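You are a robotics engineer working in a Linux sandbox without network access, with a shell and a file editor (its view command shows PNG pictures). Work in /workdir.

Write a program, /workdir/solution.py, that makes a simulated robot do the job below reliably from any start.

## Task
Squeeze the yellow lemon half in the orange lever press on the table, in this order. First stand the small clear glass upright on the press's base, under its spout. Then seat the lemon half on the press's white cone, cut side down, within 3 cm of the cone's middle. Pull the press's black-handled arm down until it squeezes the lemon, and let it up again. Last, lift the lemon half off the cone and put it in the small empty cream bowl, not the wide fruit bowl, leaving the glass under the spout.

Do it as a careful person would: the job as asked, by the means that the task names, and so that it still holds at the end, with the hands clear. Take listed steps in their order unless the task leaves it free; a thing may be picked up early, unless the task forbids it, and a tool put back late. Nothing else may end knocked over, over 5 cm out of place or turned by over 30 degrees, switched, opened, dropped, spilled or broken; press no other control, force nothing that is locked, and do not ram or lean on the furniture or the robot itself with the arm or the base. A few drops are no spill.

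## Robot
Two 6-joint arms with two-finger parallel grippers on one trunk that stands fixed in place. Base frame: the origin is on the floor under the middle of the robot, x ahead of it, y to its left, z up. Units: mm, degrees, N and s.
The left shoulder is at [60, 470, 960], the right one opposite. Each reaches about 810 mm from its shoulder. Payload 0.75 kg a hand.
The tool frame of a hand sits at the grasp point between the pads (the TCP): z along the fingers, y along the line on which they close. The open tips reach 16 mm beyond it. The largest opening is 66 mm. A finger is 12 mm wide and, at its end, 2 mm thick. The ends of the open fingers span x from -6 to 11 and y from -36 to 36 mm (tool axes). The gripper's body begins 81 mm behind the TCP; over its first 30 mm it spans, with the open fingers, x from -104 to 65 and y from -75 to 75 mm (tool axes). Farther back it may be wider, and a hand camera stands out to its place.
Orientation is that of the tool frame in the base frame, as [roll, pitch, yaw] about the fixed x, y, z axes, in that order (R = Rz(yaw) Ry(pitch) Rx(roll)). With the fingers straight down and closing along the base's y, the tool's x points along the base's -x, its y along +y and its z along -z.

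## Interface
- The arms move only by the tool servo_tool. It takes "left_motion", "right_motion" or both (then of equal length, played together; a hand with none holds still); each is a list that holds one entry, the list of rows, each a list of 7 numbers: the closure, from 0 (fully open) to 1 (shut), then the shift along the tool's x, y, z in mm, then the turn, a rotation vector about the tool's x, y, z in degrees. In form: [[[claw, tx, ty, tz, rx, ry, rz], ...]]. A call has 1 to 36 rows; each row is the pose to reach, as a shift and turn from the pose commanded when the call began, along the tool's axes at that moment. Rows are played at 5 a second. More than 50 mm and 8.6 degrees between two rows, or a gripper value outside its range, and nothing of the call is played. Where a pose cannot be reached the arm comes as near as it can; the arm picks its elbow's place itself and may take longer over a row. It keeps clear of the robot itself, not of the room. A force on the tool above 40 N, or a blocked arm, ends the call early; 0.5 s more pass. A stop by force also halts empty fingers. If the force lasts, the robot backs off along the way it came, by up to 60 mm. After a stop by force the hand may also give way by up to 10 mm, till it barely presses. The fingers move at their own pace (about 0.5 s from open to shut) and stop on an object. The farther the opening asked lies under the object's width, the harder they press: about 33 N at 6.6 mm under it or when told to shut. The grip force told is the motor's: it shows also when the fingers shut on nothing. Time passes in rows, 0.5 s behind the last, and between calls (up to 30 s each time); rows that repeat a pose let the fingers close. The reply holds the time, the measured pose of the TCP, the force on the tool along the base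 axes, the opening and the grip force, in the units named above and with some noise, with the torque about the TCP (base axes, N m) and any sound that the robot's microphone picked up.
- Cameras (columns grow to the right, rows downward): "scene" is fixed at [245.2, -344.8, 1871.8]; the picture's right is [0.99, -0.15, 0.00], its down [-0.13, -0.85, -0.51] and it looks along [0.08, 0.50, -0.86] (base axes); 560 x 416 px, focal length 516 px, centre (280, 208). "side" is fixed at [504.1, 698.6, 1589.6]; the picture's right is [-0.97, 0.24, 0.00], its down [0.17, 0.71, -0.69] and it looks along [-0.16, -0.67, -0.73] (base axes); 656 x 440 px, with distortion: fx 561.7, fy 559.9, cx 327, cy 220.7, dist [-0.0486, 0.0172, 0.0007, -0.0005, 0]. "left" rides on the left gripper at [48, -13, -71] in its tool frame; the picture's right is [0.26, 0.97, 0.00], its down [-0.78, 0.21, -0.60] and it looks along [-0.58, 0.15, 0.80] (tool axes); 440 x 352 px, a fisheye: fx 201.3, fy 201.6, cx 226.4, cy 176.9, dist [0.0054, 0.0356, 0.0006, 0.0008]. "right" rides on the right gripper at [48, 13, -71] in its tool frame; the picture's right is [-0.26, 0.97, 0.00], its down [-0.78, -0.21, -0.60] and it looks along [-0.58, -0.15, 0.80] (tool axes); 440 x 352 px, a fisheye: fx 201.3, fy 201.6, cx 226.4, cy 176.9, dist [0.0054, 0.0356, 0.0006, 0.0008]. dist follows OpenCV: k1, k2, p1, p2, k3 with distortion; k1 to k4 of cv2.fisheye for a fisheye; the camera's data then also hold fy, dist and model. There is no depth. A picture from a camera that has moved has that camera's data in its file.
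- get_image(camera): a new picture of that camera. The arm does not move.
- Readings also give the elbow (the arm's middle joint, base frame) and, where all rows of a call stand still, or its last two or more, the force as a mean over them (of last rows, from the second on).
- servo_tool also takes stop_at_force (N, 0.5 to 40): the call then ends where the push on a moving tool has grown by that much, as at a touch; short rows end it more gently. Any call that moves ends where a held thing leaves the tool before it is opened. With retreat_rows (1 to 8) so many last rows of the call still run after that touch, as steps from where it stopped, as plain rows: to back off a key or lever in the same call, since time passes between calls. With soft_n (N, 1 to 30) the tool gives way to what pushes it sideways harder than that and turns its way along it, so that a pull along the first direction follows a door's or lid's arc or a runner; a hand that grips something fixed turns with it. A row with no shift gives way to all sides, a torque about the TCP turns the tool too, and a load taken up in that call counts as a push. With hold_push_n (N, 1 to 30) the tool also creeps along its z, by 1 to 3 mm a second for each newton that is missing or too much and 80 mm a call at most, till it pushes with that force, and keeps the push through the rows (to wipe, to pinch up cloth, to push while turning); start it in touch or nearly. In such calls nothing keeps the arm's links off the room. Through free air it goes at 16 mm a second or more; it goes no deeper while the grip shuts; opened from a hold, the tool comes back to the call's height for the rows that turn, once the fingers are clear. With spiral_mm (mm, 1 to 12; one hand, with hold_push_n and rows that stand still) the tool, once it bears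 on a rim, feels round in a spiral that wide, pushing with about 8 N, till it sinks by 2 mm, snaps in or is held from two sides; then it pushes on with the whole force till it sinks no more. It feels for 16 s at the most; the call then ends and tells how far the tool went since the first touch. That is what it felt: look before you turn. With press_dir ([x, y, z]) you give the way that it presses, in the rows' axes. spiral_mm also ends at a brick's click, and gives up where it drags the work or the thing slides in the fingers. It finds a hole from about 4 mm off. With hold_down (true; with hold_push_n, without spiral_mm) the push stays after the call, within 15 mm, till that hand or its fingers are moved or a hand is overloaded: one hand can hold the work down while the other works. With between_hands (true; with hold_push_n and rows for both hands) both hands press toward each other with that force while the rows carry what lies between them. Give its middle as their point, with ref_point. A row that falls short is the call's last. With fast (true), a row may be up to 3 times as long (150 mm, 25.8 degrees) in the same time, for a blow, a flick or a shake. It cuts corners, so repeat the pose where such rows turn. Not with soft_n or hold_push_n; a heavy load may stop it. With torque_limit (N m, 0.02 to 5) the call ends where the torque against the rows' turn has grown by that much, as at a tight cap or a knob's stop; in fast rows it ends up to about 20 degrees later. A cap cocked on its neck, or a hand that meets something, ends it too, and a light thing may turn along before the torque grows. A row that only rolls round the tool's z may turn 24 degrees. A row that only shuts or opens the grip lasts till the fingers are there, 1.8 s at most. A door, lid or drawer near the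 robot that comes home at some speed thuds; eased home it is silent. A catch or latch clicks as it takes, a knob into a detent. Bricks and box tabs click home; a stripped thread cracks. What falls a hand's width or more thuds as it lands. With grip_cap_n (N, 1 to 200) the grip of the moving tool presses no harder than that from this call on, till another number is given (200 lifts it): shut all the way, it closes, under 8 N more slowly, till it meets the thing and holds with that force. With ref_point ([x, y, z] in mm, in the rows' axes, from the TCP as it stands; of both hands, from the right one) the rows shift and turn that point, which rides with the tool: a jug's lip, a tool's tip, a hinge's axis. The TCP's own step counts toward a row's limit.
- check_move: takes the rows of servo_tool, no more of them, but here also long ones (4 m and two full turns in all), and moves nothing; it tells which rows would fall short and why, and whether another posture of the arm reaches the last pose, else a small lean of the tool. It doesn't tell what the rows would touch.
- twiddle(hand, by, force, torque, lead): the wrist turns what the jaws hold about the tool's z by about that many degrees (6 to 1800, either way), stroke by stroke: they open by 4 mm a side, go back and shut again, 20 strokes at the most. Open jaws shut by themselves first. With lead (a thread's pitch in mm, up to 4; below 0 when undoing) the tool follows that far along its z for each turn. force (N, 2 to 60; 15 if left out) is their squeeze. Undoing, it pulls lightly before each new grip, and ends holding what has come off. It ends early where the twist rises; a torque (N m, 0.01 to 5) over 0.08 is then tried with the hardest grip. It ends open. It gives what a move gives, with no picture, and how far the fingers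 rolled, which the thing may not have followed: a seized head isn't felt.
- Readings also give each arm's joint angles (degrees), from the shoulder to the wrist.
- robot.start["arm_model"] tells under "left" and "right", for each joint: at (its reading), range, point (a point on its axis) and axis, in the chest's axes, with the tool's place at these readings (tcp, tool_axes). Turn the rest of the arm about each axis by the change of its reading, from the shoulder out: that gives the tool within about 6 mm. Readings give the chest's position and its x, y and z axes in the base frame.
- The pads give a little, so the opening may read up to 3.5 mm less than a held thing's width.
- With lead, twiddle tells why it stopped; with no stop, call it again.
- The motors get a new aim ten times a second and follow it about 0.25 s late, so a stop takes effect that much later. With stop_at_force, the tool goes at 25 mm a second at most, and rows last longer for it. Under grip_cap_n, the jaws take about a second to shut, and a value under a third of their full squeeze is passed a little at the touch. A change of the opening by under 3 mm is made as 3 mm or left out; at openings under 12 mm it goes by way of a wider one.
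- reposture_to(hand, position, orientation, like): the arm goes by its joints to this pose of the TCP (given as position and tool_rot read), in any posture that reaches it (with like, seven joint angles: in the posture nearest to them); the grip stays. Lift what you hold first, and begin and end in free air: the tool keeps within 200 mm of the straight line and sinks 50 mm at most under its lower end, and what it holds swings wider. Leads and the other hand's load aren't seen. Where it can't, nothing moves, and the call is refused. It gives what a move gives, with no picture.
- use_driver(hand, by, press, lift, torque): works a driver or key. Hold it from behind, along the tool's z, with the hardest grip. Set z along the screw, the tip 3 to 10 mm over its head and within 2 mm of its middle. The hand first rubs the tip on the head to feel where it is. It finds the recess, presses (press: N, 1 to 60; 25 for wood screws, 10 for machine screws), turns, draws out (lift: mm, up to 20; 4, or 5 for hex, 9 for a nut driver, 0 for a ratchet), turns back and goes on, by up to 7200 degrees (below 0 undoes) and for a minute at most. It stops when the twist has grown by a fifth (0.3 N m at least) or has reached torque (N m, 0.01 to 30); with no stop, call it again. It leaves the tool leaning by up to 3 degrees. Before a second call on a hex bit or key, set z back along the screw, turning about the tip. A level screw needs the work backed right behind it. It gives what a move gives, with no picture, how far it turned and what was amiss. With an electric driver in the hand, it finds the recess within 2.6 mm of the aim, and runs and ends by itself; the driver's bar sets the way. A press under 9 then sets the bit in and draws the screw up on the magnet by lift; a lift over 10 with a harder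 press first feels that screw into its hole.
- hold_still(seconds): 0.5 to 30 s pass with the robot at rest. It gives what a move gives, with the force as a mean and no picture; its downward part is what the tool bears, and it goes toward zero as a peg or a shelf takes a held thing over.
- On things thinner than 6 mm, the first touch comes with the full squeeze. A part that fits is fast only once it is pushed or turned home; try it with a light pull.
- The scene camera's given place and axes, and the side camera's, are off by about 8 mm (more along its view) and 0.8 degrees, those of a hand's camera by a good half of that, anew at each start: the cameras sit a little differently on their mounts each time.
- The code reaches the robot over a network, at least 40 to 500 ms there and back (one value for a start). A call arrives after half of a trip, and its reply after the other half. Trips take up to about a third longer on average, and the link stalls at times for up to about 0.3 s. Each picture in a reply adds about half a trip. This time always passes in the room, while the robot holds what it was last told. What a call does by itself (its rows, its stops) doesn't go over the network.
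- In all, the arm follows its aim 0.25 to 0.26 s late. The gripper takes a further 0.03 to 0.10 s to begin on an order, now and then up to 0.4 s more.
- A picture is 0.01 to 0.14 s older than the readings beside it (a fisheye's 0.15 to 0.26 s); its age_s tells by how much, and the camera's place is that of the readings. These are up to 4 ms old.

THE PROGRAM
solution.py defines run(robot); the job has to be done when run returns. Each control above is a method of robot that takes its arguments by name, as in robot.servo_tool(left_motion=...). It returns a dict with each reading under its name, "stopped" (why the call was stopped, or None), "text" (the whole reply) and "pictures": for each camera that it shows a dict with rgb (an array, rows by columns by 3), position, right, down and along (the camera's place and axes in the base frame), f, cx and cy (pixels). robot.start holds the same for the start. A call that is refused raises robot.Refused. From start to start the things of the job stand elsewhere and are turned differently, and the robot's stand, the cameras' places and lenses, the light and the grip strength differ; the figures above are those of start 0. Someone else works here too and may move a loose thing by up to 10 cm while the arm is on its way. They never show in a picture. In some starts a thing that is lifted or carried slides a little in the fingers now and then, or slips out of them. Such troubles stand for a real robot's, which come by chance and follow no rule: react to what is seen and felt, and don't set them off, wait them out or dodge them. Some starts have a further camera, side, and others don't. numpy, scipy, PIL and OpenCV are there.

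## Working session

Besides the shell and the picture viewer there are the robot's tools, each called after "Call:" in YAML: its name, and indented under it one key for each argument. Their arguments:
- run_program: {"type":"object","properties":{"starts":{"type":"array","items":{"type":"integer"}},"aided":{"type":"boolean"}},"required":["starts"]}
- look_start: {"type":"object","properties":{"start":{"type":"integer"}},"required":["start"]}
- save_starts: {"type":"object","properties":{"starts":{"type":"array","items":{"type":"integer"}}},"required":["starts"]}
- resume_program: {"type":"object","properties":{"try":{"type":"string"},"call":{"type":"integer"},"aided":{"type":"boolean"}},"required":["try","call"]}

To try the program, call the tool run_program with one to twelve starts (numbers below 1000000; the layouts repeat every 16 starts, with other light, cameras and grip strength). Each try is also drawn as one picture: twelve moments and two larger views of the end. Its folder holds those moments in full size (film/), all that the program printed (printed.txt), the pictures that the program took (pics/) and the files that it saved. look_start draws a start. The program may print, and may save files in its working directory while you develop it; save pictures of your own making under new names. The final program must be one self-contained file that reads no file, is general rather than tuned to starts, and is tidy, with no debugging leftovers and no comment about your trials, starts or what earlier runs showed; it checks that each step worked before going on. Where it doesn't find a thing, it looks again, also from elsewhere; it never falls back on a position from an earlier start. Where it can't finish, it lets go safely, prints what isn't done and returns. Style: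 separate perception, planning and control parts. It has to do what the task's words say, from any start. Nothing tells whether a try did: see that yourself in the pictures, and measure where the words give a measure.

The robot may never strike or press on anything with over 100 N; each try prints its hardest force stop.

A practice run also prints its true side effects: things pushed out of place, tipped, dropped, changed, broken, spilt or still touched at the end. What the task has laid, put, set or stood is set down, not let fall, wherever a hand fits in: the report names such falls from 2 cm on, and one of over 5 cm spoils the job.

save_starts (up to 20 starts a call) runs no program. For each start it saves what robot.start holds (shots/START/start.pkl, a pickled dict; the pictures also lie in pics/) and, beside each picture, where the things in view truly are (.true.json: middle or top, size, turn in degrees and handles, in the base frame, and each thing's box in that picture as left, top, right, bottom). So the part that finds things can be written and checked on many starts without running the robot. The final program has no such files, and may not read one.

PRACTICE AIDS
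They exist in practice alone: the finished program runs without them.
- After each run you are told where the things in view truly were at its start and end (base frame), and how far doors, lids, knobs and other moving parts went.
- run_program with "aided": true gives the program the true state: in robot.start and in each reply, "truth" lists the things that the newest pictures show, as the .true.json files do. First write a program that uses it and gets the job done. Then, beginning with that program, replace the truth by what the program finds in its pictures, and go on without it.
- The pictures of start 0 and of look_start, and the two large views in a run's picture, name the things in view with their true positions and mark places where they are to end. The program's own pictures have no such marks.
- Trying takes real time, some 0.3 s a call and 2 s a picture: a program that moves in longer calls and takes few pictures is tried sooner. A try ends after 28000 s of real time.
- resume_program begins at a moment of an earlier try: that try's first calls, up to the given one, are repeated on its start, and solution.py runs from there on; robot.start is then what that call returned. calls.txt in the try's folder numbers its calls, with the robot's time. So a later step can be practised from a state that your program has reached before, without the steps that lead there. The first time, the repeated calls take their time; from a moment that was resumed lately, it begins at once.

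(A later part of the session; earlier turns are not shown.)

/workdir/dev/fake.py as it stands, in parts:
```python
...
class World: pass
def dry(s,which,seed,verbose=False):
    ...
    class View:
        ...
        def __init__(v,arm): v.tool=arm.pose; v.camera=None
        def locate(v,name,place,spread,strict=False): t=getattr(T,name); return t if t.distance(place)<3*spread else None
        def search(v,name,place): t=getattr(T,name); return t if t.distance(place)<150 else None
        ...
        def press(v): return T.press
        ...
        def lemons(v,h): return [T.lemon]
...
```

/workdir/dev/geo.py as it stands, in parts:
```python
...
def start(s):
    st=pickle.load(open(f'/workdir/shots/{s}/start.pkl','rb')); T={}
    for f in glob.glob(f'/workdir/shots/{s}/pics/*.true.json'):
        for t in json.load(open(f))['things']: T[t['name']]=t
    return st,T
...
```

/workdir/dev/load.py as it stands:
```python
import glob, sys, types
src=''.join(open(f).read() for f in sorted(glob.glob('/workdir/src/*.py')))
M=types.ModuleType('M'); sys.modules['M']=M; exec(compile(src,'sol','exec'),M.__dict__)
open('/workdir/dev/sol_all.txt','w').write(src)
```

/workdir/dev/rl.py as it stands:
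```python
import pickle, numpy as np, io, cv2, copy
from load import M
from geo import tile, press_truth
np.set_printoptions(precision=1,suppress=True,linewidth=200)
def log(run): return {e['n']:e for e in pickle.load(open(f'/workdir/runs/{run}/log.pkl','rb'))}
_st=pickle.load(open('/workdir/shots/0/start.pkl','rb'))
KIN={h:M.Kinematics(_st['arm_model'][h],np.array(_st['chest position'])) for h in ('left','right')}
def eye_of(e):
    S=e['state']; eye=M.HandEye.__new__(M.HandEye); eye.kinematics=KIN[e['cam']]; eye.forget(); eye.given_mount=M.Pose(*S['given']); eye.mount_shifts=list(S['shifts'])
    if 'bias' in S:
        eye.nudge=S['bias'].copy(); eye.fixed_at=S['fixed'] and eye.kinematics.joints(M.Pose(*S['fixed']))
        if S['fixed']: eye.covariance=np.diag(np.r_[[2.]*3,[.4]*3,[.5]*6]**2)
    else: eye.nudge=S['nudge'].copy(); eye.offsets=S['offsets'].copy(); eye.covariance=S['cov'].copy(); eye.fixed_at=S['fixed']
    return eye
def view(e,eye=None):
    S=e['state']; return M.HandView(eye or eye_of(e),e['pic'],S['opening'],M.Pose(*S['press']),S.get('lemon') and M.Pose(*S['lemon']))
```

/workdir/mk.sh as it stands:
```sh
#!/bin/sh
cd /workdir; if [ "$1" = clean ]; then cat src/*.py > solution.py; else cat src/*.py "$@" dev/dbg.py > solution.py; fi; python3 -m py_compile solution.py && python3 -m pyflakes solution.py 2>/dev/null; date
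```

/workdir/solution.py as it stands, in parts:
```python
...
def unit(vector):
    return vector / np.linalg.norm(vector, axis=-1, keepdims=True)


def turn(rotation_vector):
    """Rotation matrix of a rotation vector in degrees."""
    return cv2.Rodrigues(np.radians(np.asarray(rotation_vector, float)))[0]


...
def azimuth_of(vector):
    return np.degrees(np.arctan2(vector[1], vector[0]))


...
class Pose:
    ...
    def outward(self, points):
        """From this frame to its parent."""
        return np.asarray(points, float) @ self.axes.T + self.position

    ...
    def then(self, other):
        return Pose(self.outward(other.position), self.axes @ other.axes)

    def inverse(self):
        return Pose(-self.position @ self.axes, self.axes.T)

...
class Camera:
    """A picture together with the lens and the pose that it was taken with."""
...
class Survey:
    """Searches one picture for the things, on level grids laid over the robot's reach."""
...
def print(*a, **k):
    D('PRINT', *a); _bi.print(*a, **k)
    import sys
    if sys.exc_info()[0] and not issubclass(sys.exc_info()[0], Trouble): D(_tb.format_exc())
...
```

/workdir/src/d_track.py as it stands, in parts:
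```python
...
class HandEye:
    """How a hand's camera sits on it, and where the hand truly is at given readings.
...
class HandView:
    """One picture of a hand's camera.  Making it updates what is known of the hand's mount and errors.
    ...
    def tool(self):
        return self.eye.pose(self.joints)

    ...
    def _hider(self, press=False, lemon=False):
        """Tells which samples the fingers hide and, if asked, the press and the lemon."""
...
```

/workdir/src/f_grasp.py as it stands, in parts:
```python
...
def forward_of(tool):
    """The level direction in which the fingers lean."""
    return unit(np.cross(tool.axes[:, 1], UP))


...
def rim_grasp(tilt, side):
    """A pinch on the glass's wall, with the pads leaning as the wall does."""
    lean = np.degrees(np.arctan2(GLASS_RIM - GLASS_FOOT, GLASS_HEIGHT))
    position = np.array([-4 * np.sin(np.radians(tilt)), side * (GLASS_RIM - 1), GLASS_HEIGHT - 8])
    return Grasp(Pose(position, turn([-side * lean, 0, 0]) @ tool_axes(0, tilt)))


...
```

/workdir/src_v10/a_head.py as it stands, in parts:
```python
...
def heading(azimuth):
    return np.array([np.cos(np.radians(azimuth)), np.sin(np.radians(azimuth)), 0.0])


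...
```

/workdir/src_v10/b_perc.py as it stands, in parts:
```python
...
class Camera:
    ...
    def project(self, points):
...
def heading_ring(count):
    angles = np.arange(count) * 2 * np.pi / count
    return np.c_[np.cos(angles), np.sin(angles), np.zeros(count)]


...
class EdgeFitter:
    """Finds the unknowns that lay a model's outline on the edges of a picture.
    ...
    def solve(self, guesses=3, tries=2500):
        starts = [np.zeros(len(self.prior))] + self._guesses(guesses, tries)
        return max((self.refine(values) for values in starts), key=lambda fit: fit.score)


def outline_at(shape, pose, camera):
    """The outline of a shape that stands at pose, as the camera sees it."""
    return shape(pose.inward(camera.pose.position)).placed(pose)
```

```bash
cd /workdir/dev && sed -i 's/def locate(v,name,place,spread,strict=False)/def locate(v,name,place,spread,agreement=None)/' fake.py && (OMP_NUM_THREADS=1 timeout 280 python3 fake.py none "[0]" 1 5 2>&1 | tail -5) ; cat > t86.py <<'EOF'
# search() on logged views: overturned and upright lemons
import numpy as np, re
from load import M
from rl import log, view
for run,ns in (('036_start445',(154,158,160,166,182,66)),('036_start434',(144,146,150,66)),('036_start437',(27,36,50))):
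    L=log(run)
    for n in ns:
        e=L[n]; T=e['truth']; t=T['lemon half']; v=view(e)
        pv=np.array(T['citrus press arm']['pivot'][:2]); st=np.array(T['juice spout stand']['top'][:2]); u=M.unit(pv-st)
        P=M.Pose(np.r_[(pv-82*u+st+117*u)/2,745.],M.turn(M.azimuth_of(u)*M.UP))
        c=v.press.then(P.inverse()).outward(t['centre'])
        r=v.search('lemon',M.Pose(np.r_[c[:2]+[12,-9],745.]))
        print(run,n,t['tilt'],r and (round(r.lean),r.outward(18*M.UP)-c))
L=log('036_start437')
for n in (116,117): print([p.position for p in M.Survey(M.Camera(L[n]['pic'])).lemons()])
EOF
OMP_NUM_THREADS=1 python3 t86.py; cd .. && ./mk.sh clean && grep -n -i -E "debug|TODO|trial|start [0-9]|pickle|open\(" solution.py; awk 'length>120' solution.py | wc -l; tail -5 solution.py; cp -r src src_v11; cp solution.py solution_v11_clean.py
```

```text
ok   1 none 1 None n32 c8  ['carry-l'] 11s
ok   5 none 5 None n32 c7  ['carry-l'] 11s
036_start445 154 180 (179, array([-0.3,  2. ,  1. ]))
036_start445 158 180 (179, array([-0.5,  1.8,  0.3]))
036_start445 160 180 (180, array([ 0.6,  1.9, -0.2]))
036_start445 166 180 (179, array([-0.5,  1.4, -2.9]))
036_start445 182 168 (170, array([2.5, 1.7, 0.3]))
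036_start445 66 0 (0, array([2.6, 2.5, 0. ]))
036_start434 144 154 (154, array([1.9, 2.1, 1.5]))
036_start434 146 154 (155, array([2.1, 2.3, 0.2]))
036_start434 150 154 (155, array([2.3, 2.4, 0.6]))
036_start434 66 0 (0, array([1.7, 1.8, 0. ]))
036_start437 27 0 (0, array([3.4, 1.5, 0. ]))
036_start437 36 0 (0, array([-1.6,  1.4,  0. ]))
036_start437 50 0 (0, array([0.1, 1.7, 0. ]))
[array([345., 208., 745.])]
[array([321., 229., 745.])]
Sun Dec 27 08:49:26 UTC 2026
0
    try:
        if job.layout is not None:
            job.finish()
    except (Trouble, robot.Refused) as trouble:
        print(f"Not done: taking the hands clear ({trouble}).")
```

Call:
run_program:
  starts: [4012,4013,4014,4015,4016,4017,4018,4019,4020,4021,4022,4023]
  aided: false

```text
start 4012: the program ran to its end; ended at 211 s after 99 calls; force stops 0; side effects: none; picture: runs/037_start4012/film.png
truly, at the start (base frame, mm): juice glass middle [467.0, -83.0, 790.0], turned -83.0 degrees; juice spout stand top [423.0, 100.0, 760.0], turned -90.0 degrees; lemon half middle [371.0, -25.0, 763.0], turned 111.0 degrees; citrus press middle [501.0, 100.0, 858.0], turned -90.0 degrees; citrus press arm middle [578.0, 100.0, 1098.0], turned to -0.0 degrees (shut 0.0, open 78.0); dessert bowl middle [326.0, 273.0, 771.0], turned 13.0 degrees; carrot baby food jar lid middle [380.0, 510.0, 808.0], turned -90.0 degrees; carrot baby food jar middle [380.0, 510.0, 778.0], turned -90.0 degrees; toddler spoon middle [380.0, 400.0, 748.0], turned 102.0 degrees; letter block middle [380.0, -290.0, 765.0], turned 90.0 degrees
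truly, at the end (base frame, mm): juice glass middle [414.0, 98.0, 806.0], turned -61.0 degrees; juice spout stand top [423.0, 100.0, 760.0], turned -90.0 degrees; lemon half middle [325.0, 274.0, 770.0], turned 27.0 degrees; citrus press middle [501.0, 100.0, 858.0], turned -90.0 degrees; citrus press arm middle [578.0, 100.0, 1098.0], turned to -0.0 degrees (shut 0.0, open 78.0); dessert bowl middle [326.0, 273.0, 771.0], turned 13.0 degrees; carrot baby food jar lid middle [380.0, 510.0, 808.0], turned -90.0 degrees; carrot baby food jar middle [380.0, 510.0, 778.0], turned -90.0 degrees; toddler spoon middle [380.0, 400.0, 748.0], turned 102.0 degrees; letter block middle [380.0, -290.0, 765.0], turned 90.0 degrees
truly, parts that move: citrus press arm turns from 0 (shut) to 78 (open) degrees: -0 at the start, -0 to 62.9 on the way, -0 at the end; reamer cone slides from 0 (shut) to 4 (open) mm: -0 at the start, -0 to 4 on the way, -0 at the end; left table drawer slides from 0 (shut) to 260 (open) mm: 0 at the start, 0 to 0 on the way, 0 at the end; right table drawer slides from 0 (shut) to 260 (open) mm: 0 at the start, 0 to 0 on the way, 0 at the end; nook window sash slides from 0 (shut) to 470 (open) mm: -0 at the start, -0 to -0 on the way, -0 at the end

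start 4013: the program ran to its end; ended at 200 s after 94 calls; force stops 0; side effects: none; picture: runs/037_start4013/film.png
truly, at the start (base frame, mm): juice glass middle [463.0, 0.0, 790.0], turned -158.0 degrees; juice spout stand top [423.0, 150.0, 760.0], turned -90.0 degrees; lemon half middle [286.0, 29.0, 763.0], turned 90.0 degrees; citrus press middle [501.0, 150.0, 858.0], turned -90.0 degrees; citrus press arm middle [578.0, 150.0, 1098.0], turned to -0.0 degrees (shut 0.0, open 78.0); dessert bowl middle [436.0, 313.0, 771.0], turned 179.0 degrees; carrot baby food jar lid middle [380.0, 560.0, 808.0], turned -90.0 degrees; carrot baby food jar middle [380.0, 560.0, 778.0], turned -90.0 degrees; toddler spoon middle [380.0, 450.0, 748.0], turned 102.0 degrees
truly, at the end (base frame, mm): juice glass middle [415.0, 151.0, 806.0], turned -150.0 degrees; juice spout stand top [423.0, 150.0, 760.0], turned -90.0 degrees; lemon half middle [431.0, 314.0, 772.0], turned 155.0 degrees; citrus press middle [501.0, 150.0, 858.0], turned -90.0 degrees; citrus press arm middle [578.0, 150.0, 1098.0], turned to -0.0 degrees (shut 0.0, open 78.0); dessert bowl middle [436.0, 313.0, 771.0], turned 179.0 degrees; carrot baby food jar lid middle [380.0, 560.0, 808.0], turned -90.0 degrees; carrot baby food jar middle [380.0, 560.0, 778.0], turned -90.0 degrees; toddler spoon middle [380.0, 450.0, 748.0], turned 102.0 degrees
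truly, parts that move: citrus press arm turns from 0 (shut) to 78 (open) degrees: -0 at the start, -0 to 62.8 on the way, -0 at the end; reamer cone slides from 0 (shut) to 4 (open) mm: -0 at the start, -0 to 4 on the way, -0 at the end; left table drawer slides from 0 (shut) to 260 (open) mm: 0 at the start, 0 to 0 on the way, 0 at the end; nook window sash slides from 0 (shut) to 470 (open) mm: -0 at the start, -0 to -0 on the way, -0 at the end

start 4014: the program ran to its end; ended at 207 s after 100 calls; force stops 0; side effects: none; picture: runs/037_start4014/film.png
truly, at the start (base frame, mm): juice glass middle [419.0, 82.0, 790.0], turned 8.0 degrees; juice spout stand top [485.0, 267.0, 760.0], turned -100.0 degrees; lemon half middle [300.0, 131.0, 763.0], turned 176.0 degrees; citrus press middle [562.0, 253.0, 858.0], turned -100.0 degrees; citrus press arm middle [638.0, 240.0, 1098.0], turned to -0.0 degrees (shut 0.0, open 78.0); dessert bowl middle [395.0, 421.0, 771.0], turned -3.0 degrees; carrot baby food jar lid middle [380.0, 660.0, 808.0], turned -90.0 degrees; toddler spoon middle [380.0, 550.0, 748.0], turned 102.0 degrees; carrot baby food jar middle [380.0, 660.0, 778.0], turned -90.0 degrees; reamer cone middle [601.0, 247.0, 914.0], slid to -0.0 (shut 0.0, open 4.0)
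truly, at the end (base frame, mm): juice glass middle [477.0, 265.0, 806.0], turned 4.0 degrees; juice spout stand top [485.0, 267.0, 760.0], turned -100.0 degrees; lemon half middle [391.0, 422.0, 772.0], turned -70.0 degrees; citrus press middle [562.0, 253.0, 858.0], turned -100.0 degrees; citrus press arm middle [638.0, 240.0, 1098.0], turned to -0.0 degrees (shut 0.0, open 78.0); dessert bowl middle [395.0, 421.0, 771.0], turned -3.0 degrees; carrot baby food jar lid middle [380.0, 660.0, 808.0], turned -90.0 degrees; toddler spoon middle [380.0, 550.0, 748.0], turned 102.0 degrees; carrot baby food jar middle [380.0, 660.0, 778.0], turned -90.0 degrees; reamer cone middle [601.0, 247.0, 914.0], slid to -0.0 (shut 0.0, open 4.0)
truly, parts that move: citrus press arm turns from 0 (shut) to 78 (open) degrees: -0 at the start, -0 to 63.2 on the way, -0 at the end; reamer cone slides from 0 (shut) to 4 (open) mm: -0 at the start, -0 to 4 on the way, -0 at the end; left table drawer slides from 0 (shut) to 260 (open) mm: 0 at the start, 0 to 0 on the way, 0 at the end; nook window sash slides from 0 (shut) to 470 (open) mm: -0 at the start, -0 to -0 on the way, -0 at the end

start 4015: the program ran to its end; ended at 210 s after 94 calls; force stops 0; side effects: none; picture: runs/037_start4015/film.png
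truly, at the start (base frame, mm): juice glass middle [487.0, -65.0, 790.0], turned 1.0 degrees; juice spout stand top [423.0, 150.0, 760.0], turned -90.0 degrees; lemon half middle [291.0, 87.0, 763.0], turned 125.0 degrees; citrus press middle [501.0, 150.0, 858.0], turned -90.0 degrees; citrus press arm middle [578.0, 150.0, 1098.0], turned to -0.0 degrees (shut 0.0, open 78.0); dessert bowl middle [360.0, 308.0, 771.0], turned -79.0 degrees; carrot baby food jar lid middle [380.0, 560.0, 808.0], turned -90.0 degrees; carrot baby food jar middle [380.0, 560.0, 778.0], turned -90.0 degrees; toddler spoon middle [380.0, 450.0, 748.0], turned 102.0 degrees
truly, at the end (base frame, mm): juice glass middle [417.0, 148.0, 806.0], turned 7.0 degrees; juice spout stand top [423.0, 151.0, 760.0], turned -90.0 degrees; lemon half middle [357.0, 310.0, 772.0], turned 179.0 degrees; citrus press middle [501.0, 151.0, 858.0], turned -90.0 degrees; citrus press arm middle [578.0, 150.0, 1098.0], turned to -0.0 degrees (shut 0.0, open 78.0); dessert bowl middle [360.0, 308.0, 771.0], turned -79.0 degrees; carrot baby food jar lid middle [380.0, 560.0, 808.0], turned -90.0 degrees; carrot baby food jar middle [380.0, 560.0, 778.0], turned -90.0 degrees; toddler spoon middle [380.0, 450.0, 748.0], turned 102.0 degrees
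truly, parts that move: citrus press arm turns from 0 (shut) to 78 (open) degrees: -0 at the start, -0 to 63 on the way, -0 at the end; reamer cone slides from 0 (shut) to 4 (open) mm: -0 at the start, -0 to 4 on the way, -0 at the end; left table drawer slides from 0 (shut) to 260 (open) mm: 0 at the start, 0 to 0 on the way, 0 at the end; nook window sash slides from 0 (shut) to 470 (open) mm: -0 at the start, -0 to -0 on the way, -0 at the end

start 4016: the program ran to its end; ended at 282 s after 124 calls; force stops 0; side effects: none; picture: runs/037_start4016/film.png
truly, at the start (base frame, mm): juice glass middle [418.0, -98.0, 790.0], turned -31.0 degrees; juice spout stand top [373.0, 100.0, 760.0], turned -90.0 degrees; lemon half middle [287.0, -57.0, 763.0], turned -178.0 degrees; citrus press middle [451.0, 100.0, 858.0], turned -90.0 degrees; citrus press arm middle [528.0, 100.0, 1098.0], turned to -0.0 degrees (shut 0.0, open 78.0); dessert bowl middle [402.0, 258.0, 771.0], turned 82.0 degrees; carrot baby food jar lid middle [330.0, 510.0, 808.0], turned -90.0 degrees; carrot baby food jar middle [330.0, 510.0, 778.0], turned -90.0 degrees; toddler spoon middle [330.0, 400.0, 748.0], turned 102.0 degrees; letter block middle [330.0, -290.0, 765.0], turned 90.0 degrees
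truly, at the end (base frame, mm): juice glass middle [365.0, 96.0, 806.0], turned -41.0 degrees; juice spout stand top [373.0, 100.0, 760.0], turned -90.0 degrees; lemon half middle [400.0, 258.0, 771.0], turned -132.0 degrees; citrus press middle [451.0, 100.0, 858.0], turned -90.0 degrees; citrus press arm middle [528.0, 100.0, 1098.0], turned to -0.0 degrees (shut 0.0, open 78.0); dessert bowl middle [402.0, 258.0, 771.0], turned 82.0 degrees; carrot baby food jar lid middle [330.0, 510.0, 808.0], turned -90.0 degrees; carrot baby food jar middle [330.0, 510.0, 778.0], turned -90.0 degrees; toddler spoon middle [330.0, 400.0, 748.0], turned 102.0 degrees; letter block middle [330.0, -290.0, 765.0], turned 90.0 degrees
truly, parts that move: citrus press arm turns from 0 (shut) to 78 (open) degrees: -0 at the start, -0 to 62.9 on the way, -0 at the end; reamer cone slides from 0 (shut) to 4 (open) mm: -0 at the start, -0 to 4 on the way, -0 at the end; nook window sash slides from 0 (shut) to 470 (open) mm: -0 at the start, -0 to -0 on the way, -0 at the end
stand_glass: the glass lies otherwise than planned

start 4017: the program ran to its end; ended at 259 s after 109 calls; force stops 0; side effects: none; picture: runs/037_start4017/film.png
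truly, at the start (base frame, mm): juice glass middle [481.0, 16.0, 790.0], turned -41.0 degrees; juice spout stand top [423.0, 150.0, 760.0], turned -90.0 degrees; lemon half middle [307.0, -32.0, 763.0], turned -4.0 degrees; citrus press middle [501.0, 150.0, 858.0], turned -90.0 degrees; citrus press arm middle [578.0, 150.0, 1098.0], turned to -0.0 degrees (shut 0.0, open 78.0); dessert bowl middle [385.0, 321.0, 771.0], turned -103.0 degrees; carrot baby food jar lid middle [380.0, 560.0, 808.0], turned -90.0 degrees; carrot baby food jar middle [380.0, 560.0, 778.0], turned -90.0 degrees; toddler spoon middle [380.0, 450.0, 748.0], turned 102.0 degrees
truly, at the end (base frame, mm): juice glass middle [428.0, 137.0, 806.0], turned -68.0 degrees; juice spout stand top [423.0, 150.0, 760.0], turned -90.0 degrees; lemon half middle [381.0, 323.0, 772.0], turned 44.0 degrees; citrus press middle [501.0, 150.0, 858.0], turned -90.0 degrees; citrus press arm middle [578.0, 150.0, 1098.0], turned to -0.0 degrees (shut 0.0, open 78.0); dessert bowl middle [385.0, 321.0, 771.0], turned -103.0 degrees; carrot baby food jar lid middle [380.0, 560.0, 808.0], turned -90.0 degrees; carrot baby food jar middle [380.0, 560.0, 778.0], turned -90.0 degrees; toddler spoon middle [380.0, 450.0, 748.0], turned 102.0 degrees
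truly, parts that move: citrus press arm turns from 0 (shut) to 78 (open) degrees: -0 at the start, -0 to 63 on the way, -0 at the end; reamer cone slides from 0 (shut) to 4 (open) mm: -0 at the start, -0 to 4 on the way, -0 at the end; left table drawer slides from 0 (shut) to 260 (open) mm: 0 at the start, 0 to 0 on the way, 0 at the end; nook window sash slides from 0 (shut) to 470 (open) mm: -0 at the start, -0 to -0 on the way, -0 at the end

start 4018: the program ran to its end; ended at 193 s after 96 calls; force stops 0; side effects: none; picture: runs/037_start4018/film.png
truly, at the start (base frame, mm): juice glass middle [482.0, -9.0, 790.0], turned -99.0 degrees; juice spout stand top [486.0, 142.0, 760.0], turned -86.0 degrees; lemon half middle [293.0, 13.0, 763.0], turned 100.0 degrees; citrus press middle [564.0, 148.0, 858.0], turned -86.0 degrees; citrus press arm middle [641.0, 153.0, 1098.0], turned to -0.0 degrees (shut 0.0, open 78.0); dessert bowl middle [411.0, 324.0, 771.0], turned 29.0 degrees; carrot baby food jar lid middle [380.0, 560.0, 808.0], turned -90.0 degrees; carrot baby food jar middle [380.0, 560.0, 778.0], turned -90.0 degrees; toddler spoon middle [380.0, 450.0, 748.0], turned 102.0 degrees
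truly, at the end (base frame, mm): juice glass middle [481.0, 140.0, 806.0], turned -98.0 degrees; juice spout stand top [486.0, 142.0, 760.0], turned -86.0 degrees; lemon half middle [406.0, 325.0, 772.0], turned -179.0 degrees; citrus press middle [564.0, 148.0, 858.0], turned -86.0 degrees; citrus press arm middle [641.0, 153.0, 1098.0], turned to -0.0 degrees (shut 0.0, open 78.0); dessert bowl middle [411.0, 324.0, 771.0], turned 29.0 degrees; carrot baby food jar lid middle [380.0, 560.0, 808.0], turned -90.0 degrees; carrot baby food jar middle [380.0, 560.0, 778.0], turned -90.0 degrees; toddler spoon middle [380.0, 450.0, 748.0], turned 102.0 degrees
truly, parts that move: citrus press arm turns from 0 (shut) to 78 (open) degrees: -0 at the start, -0 to 63 on the way, -0 at the end; reamer cone slides from 0 (shut) to 4 (open) mm: -0 at the start, -0 to 4 on the way, -0 at the end; nook window sash slides from 0 (shut) to 470 (open) mm: -0 at the start, -0 to -0 on the way, -0 at the end

start 4019: the program ran to its end; ended at 299 s after 115 calls; force stops 0; side effects: none; picture: runs/037_start4019/film.png
truly, at the start (base frame, mm): juice glass middle [430.0, 1.0, 790.0], turned 94.0 degrees; juice spout stand top [440.0, 128.0, 760.0], turned -92.0 degrees; lemon half middle [291.0, 23.0, 763.0], turned 55.0 degrees; citrus press middle [518.0, 126.0, 858.0], turned -92.0 degrees; citrus press arm middle [595.0, 123.0, 1098.0], turned to -0.0 degrees (shut 0.0, open 78.0); dessert bowl middle [376.0, 316.0, 771.0], turned -19.0 degrees; carrot baby food jar lid middle [380.0, 560.0, 808.0], turned -90.0 degrees; carrot baby food jar middle [380.0, 560.0, 778.0], turned -90.0 degrees; toddler spoon middle [380.0, 450.0, 748.0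], turned 102.0 degrees
truly, at the end (base frame, mm): juice glass middle [433.0, 126.0, 806.0], turned 85.0 degrees; juice spout stand top [440.0, 128.0, 760.0], turned -92.0 degrees; lemon half middle [373.0, 318.0, 772.0], turned 126.0 degrees; citrus press middle [518.0, 126.0, 858.0], turned -92.0 degrees; citrus press arm middle [595.0, 123.0, 1098.0], turned to -0.0 degrees (shut 0.0, open 78.0); dessert bowl middle [376.0, 316.0, 771.0], turned -19.0 degrees; carrot baby food jar lid middle [380.0, 560.0, 808.0], turned -90.0 degrees; carrot baby food jar middle [380.0, 560.0, 778.0], turned -90.0 degrees; toddler spoon middle [380.0, 450.0, 748.0], turned 102.0 degrees
truly, parts that move: citrus press arm turns from 0 (shut) to 78 (open) degrees: -0 at the start, -0 to 62.8 on the way, -0 at the end; reamer cone slides from 0 (shut) to 4 (open) mm: -0 at the start, -0 to 4 on the way, -0 at the end; left table drawer slides from 0 (shut) to 260 (open) mm: 0 at the start, 0 to 0 on the way, 0 at the end; nook window sash slides from 0 (shut) to 470 (open) mm: -0 at the start, -0 to -0 on the way, -0 at the end
stand_glass: the glass is not where it was

start 4020: the program ran to its end; ended at 212 s after 100 calls; force stops 0; side effects: none; picture: runs/037_start4020/film.png
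truly, at the start (base frame, mm): juice glass middle [420.0, -39.0, 790.0], turned 37.0 degrees; juice spout stand top [411.0, 109.0, 760.0], turned -93.0 degrees; lemon half middle [316.0, -77.0, 763.0], turned 99.0 degrees; citrus press middle [489.0, 106.0, 858.0], turned -93.0 degrees; citrus press arm middle [566.0, 102.0, 1098.0], turned to -0.0 degrees (shut 0.0, open 78.0); dessert bowl middle [333.0, 269.0, 771.0], turned -102.0 degrees; carrot baby food jar lid middle [330.0, 510.0, 808.0], turned -90.0 degrees; carrot baby food jar middle [330.0, 510.0, 778.0], turned -90.0 degrees; toddler spoon middle [330.0, 400.0, 748.0], turned 102.0 degrees; letter block middle [330.0, -290.0, 765.0], turned 90.0 degrees
truly, at the end (base frame, mm): juice glass middle [408.0, 109.0, 806.0], turned 32.0 degrees; juice spout stand top [411.0, 109.0, 760.0], turned -93.0 degrees; lemon half middle [330.0, 271.0, 772.0], turned 167.0 degrees; citrus press middle [489.0, 106.0, 858.0], turned -93.0 degrees; citrus press arm middle [566.0, 102.0, 1098.0], turned to -0.0 degrees (shut 0.0, open 78.0); dessert bowl middle [333.0, 269.0, 771.0], turned -102.0 degrees; carrot baby food jar lid middle [330.0, 510.0, 808.0], turned -90.0 degrees; carrot baby food jar middle [330.0, 510.0, 778.0], turned -90.0 degrees; toddler spoon middle [330.0, 400.0, 748.0], turned 102.0 degrees; letter block middle [330.0, -290.0, 765.0], turned 90.0 degrees
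truly, parts that move: citrus press arm turns from 0 (shut) to 78 (open) degrees: -0 at the start, -0 to 63 on the way, -0 at the end; reamer cone slides from 0 (shut) to 4 (open) mm: -0 at the start, -0 to 4 on the way, -0 at the end; left table drawer slides from 0 (shut) to 260 (open) mm: 0 at the start, 0 to 0 on the way, 0 at the end; right table drawer slides from 0 (shut) to 260 (open) mm: 0 at the start, 0 to 0 on the way, 0 at the end; nook window sash slides from 0 (shut) to 470 (open) mm: -0 at the start, -0 to -0 on the way, -0 at the end

start 4021: the program ran to its end; ended at 251 s after 117 calls; force stops 0; side effects: none; picture: runs/037_start4021/film.png
truly, at the start (base frame, mm): juice glass middle [463.0, -63.0, 790.0], turned -57.0 degrees; juice spout stand top [423.0, 100.0, 760.0], turned -90.0 degrees; lemon half middle [284.0, -184.0, 763.0], turned -98.0 degrees; citrus press middle [501.0, 100.0, 858.0], turned -90.0 degrees; citrus press arm middle [578.0, 100.0, 1098.0], turned to -0.0 degrees (shut 0.0, open 78.0); dessert bowl middle [450.0, 264.0, 771.0], turned -163.0 degrees; carrot baby food jar lid middle [380.0, 510.0, 808.0], turned -90.0 degrees; carrot baby food jar middle [380.0, 510.0, 778.0], turned -90.0 degrees; toddler spoon middle [380.0, 400.0, 748.0], turned 102.0 degrees; letter block middle [380.0, -290.0, 765.0], turned 90.0 degrees
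truly, at the end (base frame, mm): juice glass middle [430.0, 108.0, 806.0], turned -7.0 degrees; juice spout stand top [423.0, 100.0, 760.0], turned -90.0 degrees; lemon half middle [444.0, 266.0, 773.0], turned -35.0 degrees; citrus press middle [501.0, 100.0, 858.0], turned -90.0 degrees; citrus press arm middle [578.0, 100.0, 1098.0], turned to -0.0 degrees (shut 0.0, open 78.0); dessert bowl middle [450.0, 264.0, 771.0], turned -163.0 degrees; carrot baby food jar lid middle [380.0, 510.0, 808.0], turned -90.0 degrees; carrot baby food jar middle [380.0, 510.0, 778.0], turned -90.0 degrees; toddler spoon middle [380.0, 400.0, 748.0], turned 102.0 degrees; letter block middle [380.0, -290.0, 765.0], turned 90.0 degrees
truly, parts that move: citrus press arm turns from 0 (shut) to 78 (open) degrees: -0 at the start, -0 to 62.9 on the way, -0 at the end; reamer cone slides from 0 (shut) to 4 (open) mm: -0 at the start, -0 to 4 on the way, -0 at the end; nook window sash slides from 0 (shut) to 470 (open) mm: -0 at the start, -0 to -0 on the way, -0 at the end
stand_glass: the glass is not where it was
stand_glass: the left arm was stopped: stopped in row 6 (left hand): the held thing left the tool; the commanded pose is now the measured one

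start 4022: the program ran to its end; ended at 628 s after 73 calls; force stops 0; side effects: juice glass tipped; picture: runs/037_start4022/film.png
truly, at the start (base frame, mm): juice glass middle [480.0, -183.0, 790.0], turned 31.0 degrees; juice spout stand top [396.0, 58.0, 760.0], turned -91.0 degrees; lemon half middle [295.0, -183.0, 763.0], turned 95.0 degrees; citrus press middle [474.0, 56.0, 858.0], turned -91.0 degrees; citrus press arm middle [551.0, 55.0, 1098.0], turned to -0.0 degrees (shut 0.0, open 78.0); dessert bowl middle [388.0, 234.0, 771.0], turned 89.0 degrees; carrot baby food jar lid middle [380.0, 460.0, 808.0], turned -90.0 degrees; carrot baby food jar middle [380.0, 460.0, 778.0], turned -90.0 degrees; letter block middle [380.0, -340.0, 765.0], turned 90.0 degrees; toddler spoon middle [380.0, 350.0, 748.0], turned 102.0 degrees
truly, at the end (base frame, mm): juice glass middle [437.0, -31.0, 787.0], turned 51.0 degrees; juice spout stand top [396.0, 58.0, 760.0], turned -91.0 degrees; lemon half middle [295.0, -183.0, 763.0], turned 95.0 degrees; citrus press middle [474.0, 56.0, 858.0], turned -91.0 degrees; citrus press arm middle [551.0, 55.0, 1098.0], turned to -0.0 degrees (shut 0.0, open 78.0); dessert bowl middle [388.0, 234.0, 771.0], turned 89.0 degrees; carrot baby food jar lid middle [380.0, 460.0, 808.0], turned -90.0 degrees; carrot baby food jar middle [380.0, 460.0, 778.0], turned -90.0 degrees; letter block middle [380.0, -340.0, 765.0], turned 90.0 degrees; toddler spoon middle [380.0, 350.0, 748.0], turned 102.0 degrees
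truly, parts that move: citrus press arm turns from 0 (shut) to 78 (open) degrees: -0 at the start, -0 to -0 on the way, -0 at the end; reamer cone slides from 0 (shut) to 4 (open) mm: -0 at the start, -0 to -0 on the way, -0 at the end; left table drawer slides from 0 (shut) to 260 (open) mm: 0 at the start, 0 to 0 on the way, 0 at the end; right table drawer slides from 0 (shut) to 260 (open) mm: 0 at the start, 0 to 0 on the way, 0 at the end
stand_glass: the right arm was stopped: stopped in row 11 (right hand): the held thing left the tool; the commanded pose is now the measured one
stand_glass: the glass is not where it was
stand_glass: the glass is not where it was
stand_glass: the glass is not where it was
stand_glass: the left hand cannot get at the glass
stand_glass: the left hand cannot get at the glass
stand_glass: the left hand cannot get at the glass
stand_glass: the left hand cannot get at the glass
stand_glass: the left hand cannot get at the glass
stand_glass: the left hand cannot get at the glass
stand_glass: the left hand cannot get at the glass
stand_glass: the left hand cannot get at the glass
stand_glass: the left hand cannot get at the glass
stand_glass: the left hand cannot get at the glass
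stand_glass: the left hand cannot get at the glass
stand_glass: the left hand cannot get at the glass
stand_glass: the left hand cannot get at the glass
stand_glass: the left hand cannot get at the glass
stand_glass: the left hand cannot get at the glass
stand_glass: the left hand cannot get at the glass
Not done: stand the glass under the spout; seat the lemon half on the cone; squeeze the lemon half; put the lemon half in the small bowl; leave the glass under the spout (the left hand cannot get at the glass).

start 4023: the program ran to its end; ended at 235 s after 113 calls; force stops 0; side effects: none; picture: runs/037_start4023/film.png
truly, at the start (base frame, mm): juice glass middle [408.0, 29.0, 790.0], turned -110.0 degrees; juice spout stand top [373.0, 200.0, 760.0], turned -90.0 degrees; lemon half middle [295.0, 44.0, 763.0], turned 69.0 degrees; citrus press middle [451.0, 200.0, 858.0], turned -90.0 degrees; citrus press arm middle [528.0, 200.0, 1098.0], turned to -0.0 degrees (shut 0.0, open 78.0); dessert bowl middle [339.0, 364.0, 771.0], turned 76.0 degrees; carrot baby food jar lid middle [330.0, 610.0, 808.0], turned -90.0 degrees; reamer cone middle [490.0, 200.0, 914.0], slid to -0.0 (shut 0.0, open 4.0); toddler spoon middle [330.0, 500.0, 748.0], turned 102.0 degrees; carrot baby food jar middle [330.0, 610.0, 778.0], turned -90.0 degrees
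truly, at the end (base frame, mm): juice glass middle [371.0, 198.0, 806.0], turned -110.0 degrees; juice spout stand top [373.0, 200.0, 760.0], turned -90.0 degrees; lemon half middle [335.0, 366.0, 772.0], turned 15.0 degrees; citrus press middle [451.0, 200.0, 858.0], turned -90.0 degrees; citrus press arm middle [528.0, 200.0, 1098.0], turned to -0.0 degrees (shut 0.0, open 78.0); dessert bowl middle [339.0, 364.0, 771.0], turned 76.0 degrees; carrot baby food jar lid middle [330.0, 610.0, 808.0], turned -90.0 degrees; reamer cone middle [490.0, 200.0, 914.0], slid to -0.0 (shut 0.0, open 4.0); toddler spoon middle [330.0, 500.0, 748.0], turned 102.0 degrees; carrot baby food jar middle [330.0, 610.0, 778.0], turned -90.0 degrees
truly, parts that move: citrus press arm turns from 0 (shut) to 78 (open) degrees: -0 at the start, -0 to 63.2 on the way, -0 at the end; reamer cone slides from 0 (shut) to 4 (open) mm: -0 at the start, -0 to 4 on the way, -0 at the end; left table drawer slides from 0 (shut) to 260 (open) mm: 0 at the start, 0 to 0 on the way, 0 at the end; nook window sash slides from 0 (shut) to 470 (open) mm: -0 at the start, -0 to -0 on the way, -0 at the end
```

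View /workdir/runs/037_start4022/film.png

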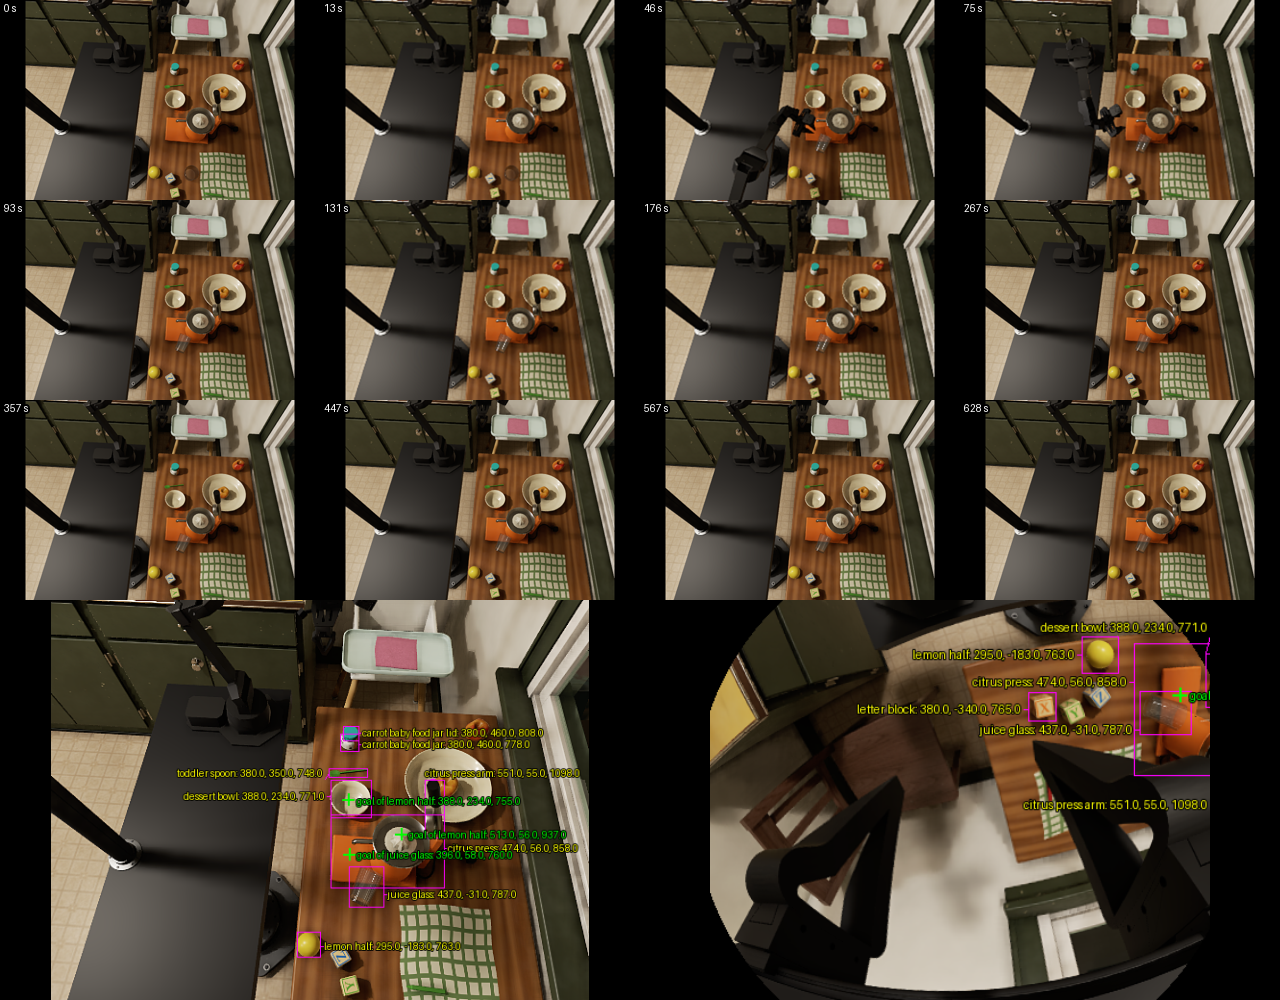

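```bash
cd /workdir; head -40 runs/037_start4022/calls.txt | cut -c1-260; ls runs/037_start4022/pics | grep png | head -30; cat dev/vp.py
```

```text
1 0.1 s get_image
2 6.0 s servo_tool
3 6.0 s get_image
4 13.4 s servo_tool
5 17.6 s servo_tool
6 17.6 s get_image
7 25.1 s servo_tool
8 25.2 s get_image
9 26.9 s servo_tool
10 28.9 s servo_tool
11 28.9 s get_image
12 31.2 s servo_tool
13 33.5 s servo_tool
14 35.6 s servo_tool
15 35.6 s get_image
16 39.5 s servo_tool
17 39.6 s get_image
18 40.9 s servo_tool
19 41.0 s get_image
20 44.4 s servo_tool
21 46.2 s servo_tool
22 48.2 s servo_tool
23 49.8 s servo_tool
24 60.3 s servo_tool
25 69.4 s servo_tool
26 69.5 s get_image
27 72.0 s servo_tool
28 72.0 s get_image
29 74.6 s servo_tool
30 79.4 s servo_tool
31 79.5 s get_image
32 82.3 s servo_tool
33 82.4 s get_image
34 86.9 s servo_tool
35 87.0 s get_image
36 93.3 s servo_tool
37 93.4 s get_image
38 105.1 s servo_tool
39 105.2 s get_image
40 108.0 s servo_tool
000_left.png
000_right.png
000_scene.png
000_side.png
001_scene.png
004_left.png
008_right.png
011_right.png
014_right.png
019_right.png
022_right.png
024_right.png
034_left.png
036_left.png
040_left.png
043_left.png
045_left.png
048_scene.png
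051_left.png
053_left.png
057_left.png
060_left.png
062_left.png
065_scene.png
066_side.png
069_right.png
071_right.png
075_scene.png
076_scene.png
077_scene.png
import sys
from PIL import Image, ImageDraw
run, cols, scale, names = sys.argv[1], int(sys.argv[2]), float(sys.argv[3]), sys.argv[4:]
w,h=int(440*scale),int(352*scale)
W=Image.new('RGB',(w*cols,h*((len(names)+cols-1)//cols)))
import glob
for i,n in enumerate(names):
    f=glob.glob(f'/workdir/runs/{run}/pics/{int(n):03d}_*.png')[0]
    im=Image.open(f).convert('RGB').resize((w,h)); 
    if 'scene' not in f and 'side' not in f: im=im.rotate(180)
    ImageDraw.Draw(im).text((4,4),n,fill=(255,0,255)); W.paste(im,((i%cols)*w,(i//cols)*h))
W.save('/workdir/v/m.png')
```

```bash
cd /workdir && python3 dev/vp.py 037_start4022 3 1.0 14 19 22 24 34 40
```

```text
(no output)
```

View /workdir/v/m.png

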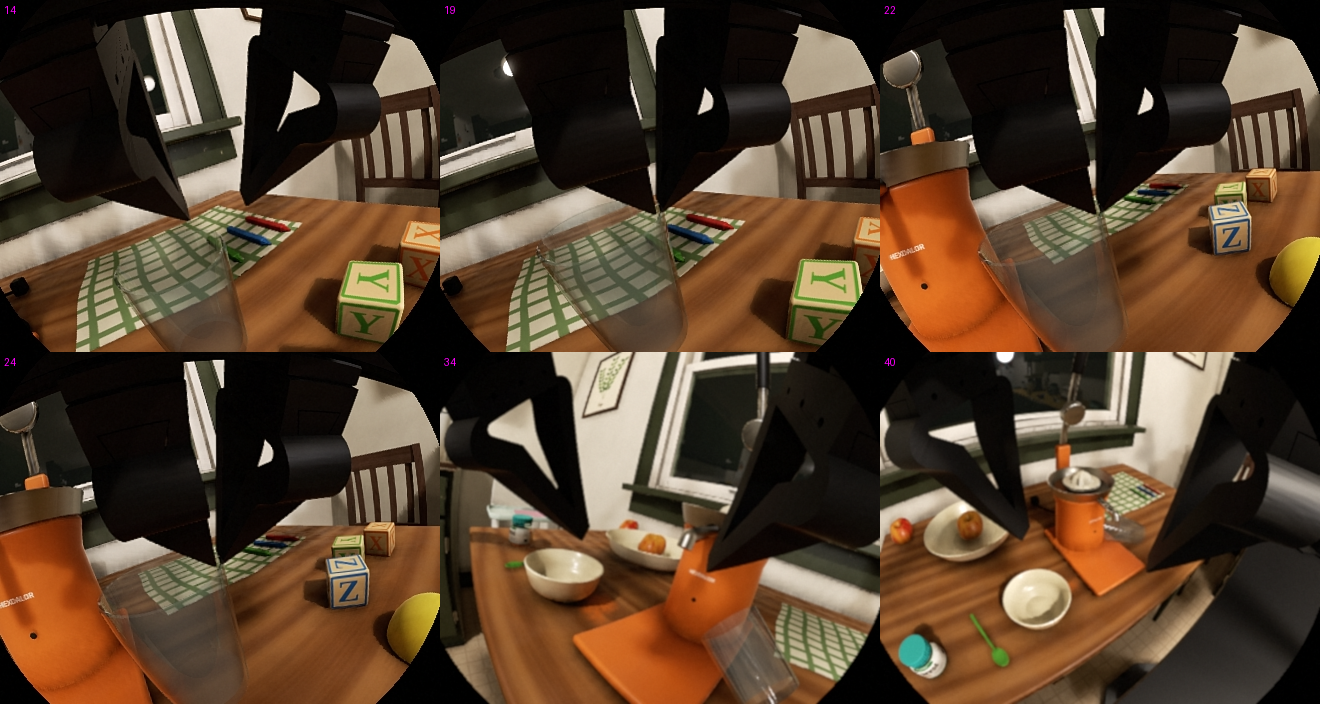

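```bash
cd /workdir/dev && cat ../runs/037_start4022/pics/024_right.json; echo; ls ../runs/037_start4022; cat > t87.py <<'EOF'
import json, sys, glob, numpy as np, cv2
from PIL import Image
from load import M
from rl import KIN
np.set_printoptions(precision=1,suppress=True,linewidth=200)
run=sys.argv[1]; side=sys.argv[2]; sx,sy,yaw=map(float,sys.argv[3:6]); seq=[a.split(':') for a in sys.argv[6:]]
def pic(n):
    f=glob.glob(f'/workdir/runs/{run}/pics/{int(n):03d}_{side}.png')[0]; d=json.load(open(f[:-3]+'json')); d['rgb']=np.array(Image.open(f).convert('RGB')); return d
u=M.heading(yaw+90); press=M.Pose(np.array([sx,sy,745.])+117*u,M.turn((yaw+90)*M.UP))
home=M.Pose(np.array([300.4,470 if side=='left' else -470,1158.4]),M.turn([0,0.4,0])@M.OVERTURN)
import pickle
st=pickle.load(open('/workdir/shots/0/start.pkl','rb'))
from scipy.spatial.transform import Rotation
read=M.Pose(np.array(st[side+'_position']),Rotation.from_euler('xyz',st[side+'_tool_rot'],degrees=True).as_matrix())
eye=M.HandEye(KIN[side],read,st['pictures'][side]); ims=[]
for n,op in seq:
    v=M.HandView(eye,pic(n),float(op),press,None); cam=v.camera; tool=v.tool
    print(n,'press',v.sees_press,'read',v.read.position,'tool',tool.position,'az',round(M.azimuth_of(M.forward_of(tool))),'tilt',round(180-tool.lean),'y',tool.axes[:,1].round(2))
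    if float(op)<15:
        best=None
        for s in (-1,1):
            tilt=np.degrees(np.arcsin(tool.axes[:,2]@M.forward_of(tool)))
            g=tool.then(M.rim_grasp(tilt,s).tool.inverse()); piv=tool.position
            def moved(x,g=g): return M.Pose(piv+x[:3],M.turn([x[3],x[4],0])).then(M.Pose(g.position-piv,g.axes))
            fit=M.EdgeFitter(lambda x:(cam,M.outline_at(M.glass_outline,moved(x),cam)),[3,2,6,5,5],v._hider()).solve(guesses=6,tries=4000)
            if best is None or fit.score>best[0].score: best=fit,moved(fit.values),s,g
        fit,p,s,g=best
        print('    side',s,fit.matched.sum(),fit.shown.sum(),'values',fit.values,'+-',np.sqrt(np.diag(fit.covariance)),'foot',p.position,'planned',g.position,'lean',round(p.lean,1),'lowest',(p.outward(27*M.heading_ring(24))[:,2].min()-745).round(1))
        im=cv2.resize(cam.rgb.astype(np.uint8),None,fx=1.5,fy=1.5); im=np.clip(im*1.4,0,255).astype(np.uint8)
        for q,sh,m in zip(cam.project(M.outline_at(M.glass_outline,p,cam).points),fit.shown,fit.matched):
            if sh: cv2.circle(im,tuple(int(a*1.5) for a in q),1,(0,255,0) if m else (255,0,255),-1)
        ims.append(im[::-1,::-1])
if ims: cv2.imwrite('/workdir/v/m.png',np.hstack(ims)[...,::-1])
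EOF
OMP_NUM_THREADS=1 python3 t87.py 037_start4022 right 396 58 -91 8:66 11:66 14:30 19:7 22:7 24:7
```

```text
{"position": [305.1, -42.1, 871.6], "right": [0.4954, 0.8418, 0.2144], "down": [0.0302, -0.2633, 0.9643], "along": [0.8681, -0.4712, -0.1559], "f": 201.3, "cx": 226.4, "cy": 176.9, "fy": 201.6, "dist": [0.0054, 0.0356, 0.0006, 0.0008], "model": "fisheye", "age_s": 0.212}
calls.txt
film
film.png
pics
printed.txt
solution.py
8 press True read [ 325.8 -172.3 1034.1] tool [ 328.4 -170.5 1032.1] az 47 tilt 20 y [-0.7  0.7  0. ]
11 press False read [ 398.1 -192.7  909.9] tool [ 400.  -192.7  906.7] az -20 tilt 46 y [0.3 0.9 0.1]
14 press False read [ 455.9 -215.9  870.1] tool [ 457.6 -216.3  867. ] az -21 tilt 46 y [0.3 0.9 0.1]
19 press False read [ 466.5 -219.9  861.8] tool [ 468.1 -220.4  858.6] az -21 tilt 46 y [0.3 0.9 0.1]
    side -1 38 60 values [  2.4  -1.3 -17.6  -3.   -2.3] +- [0.9 0.4 1.3 0.5 1.2] foot [ 488.  -196.7  758. ] planned [ 482.2 -191.2  776.4] lean 3.6 lowest 11.3
22 press True read [377.4 -77.  859.7] tool [378.3 -70.3 860.4] az -20 tilt 47 y [0.3 0.9 0.1]
    side -1 35 60 values [  3.3  -1.2 -17.3  -3.9  -1.6] +- [1.  0.3 1.  0.5 1.2] foot [398.2 -46.  760. ] planned [392.5 -39.2 778.8] lean 3.2 lowest 13.5
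24 press True read [379.6 -82.3 856.6] tool [380.9 -75.6 857.2] az -20 tilt 46 y [0.3 0.9 0.1]
    side -1 41 58 values [  0.1  -2.1 -16.1  -3.2   1.2] +- [1.  0.4 0.8 0.6 1.3] foot [393.1 -52.6 757.1] planned [394.8 -45.9 775.1] lean 2.9 lowest 10.8
```

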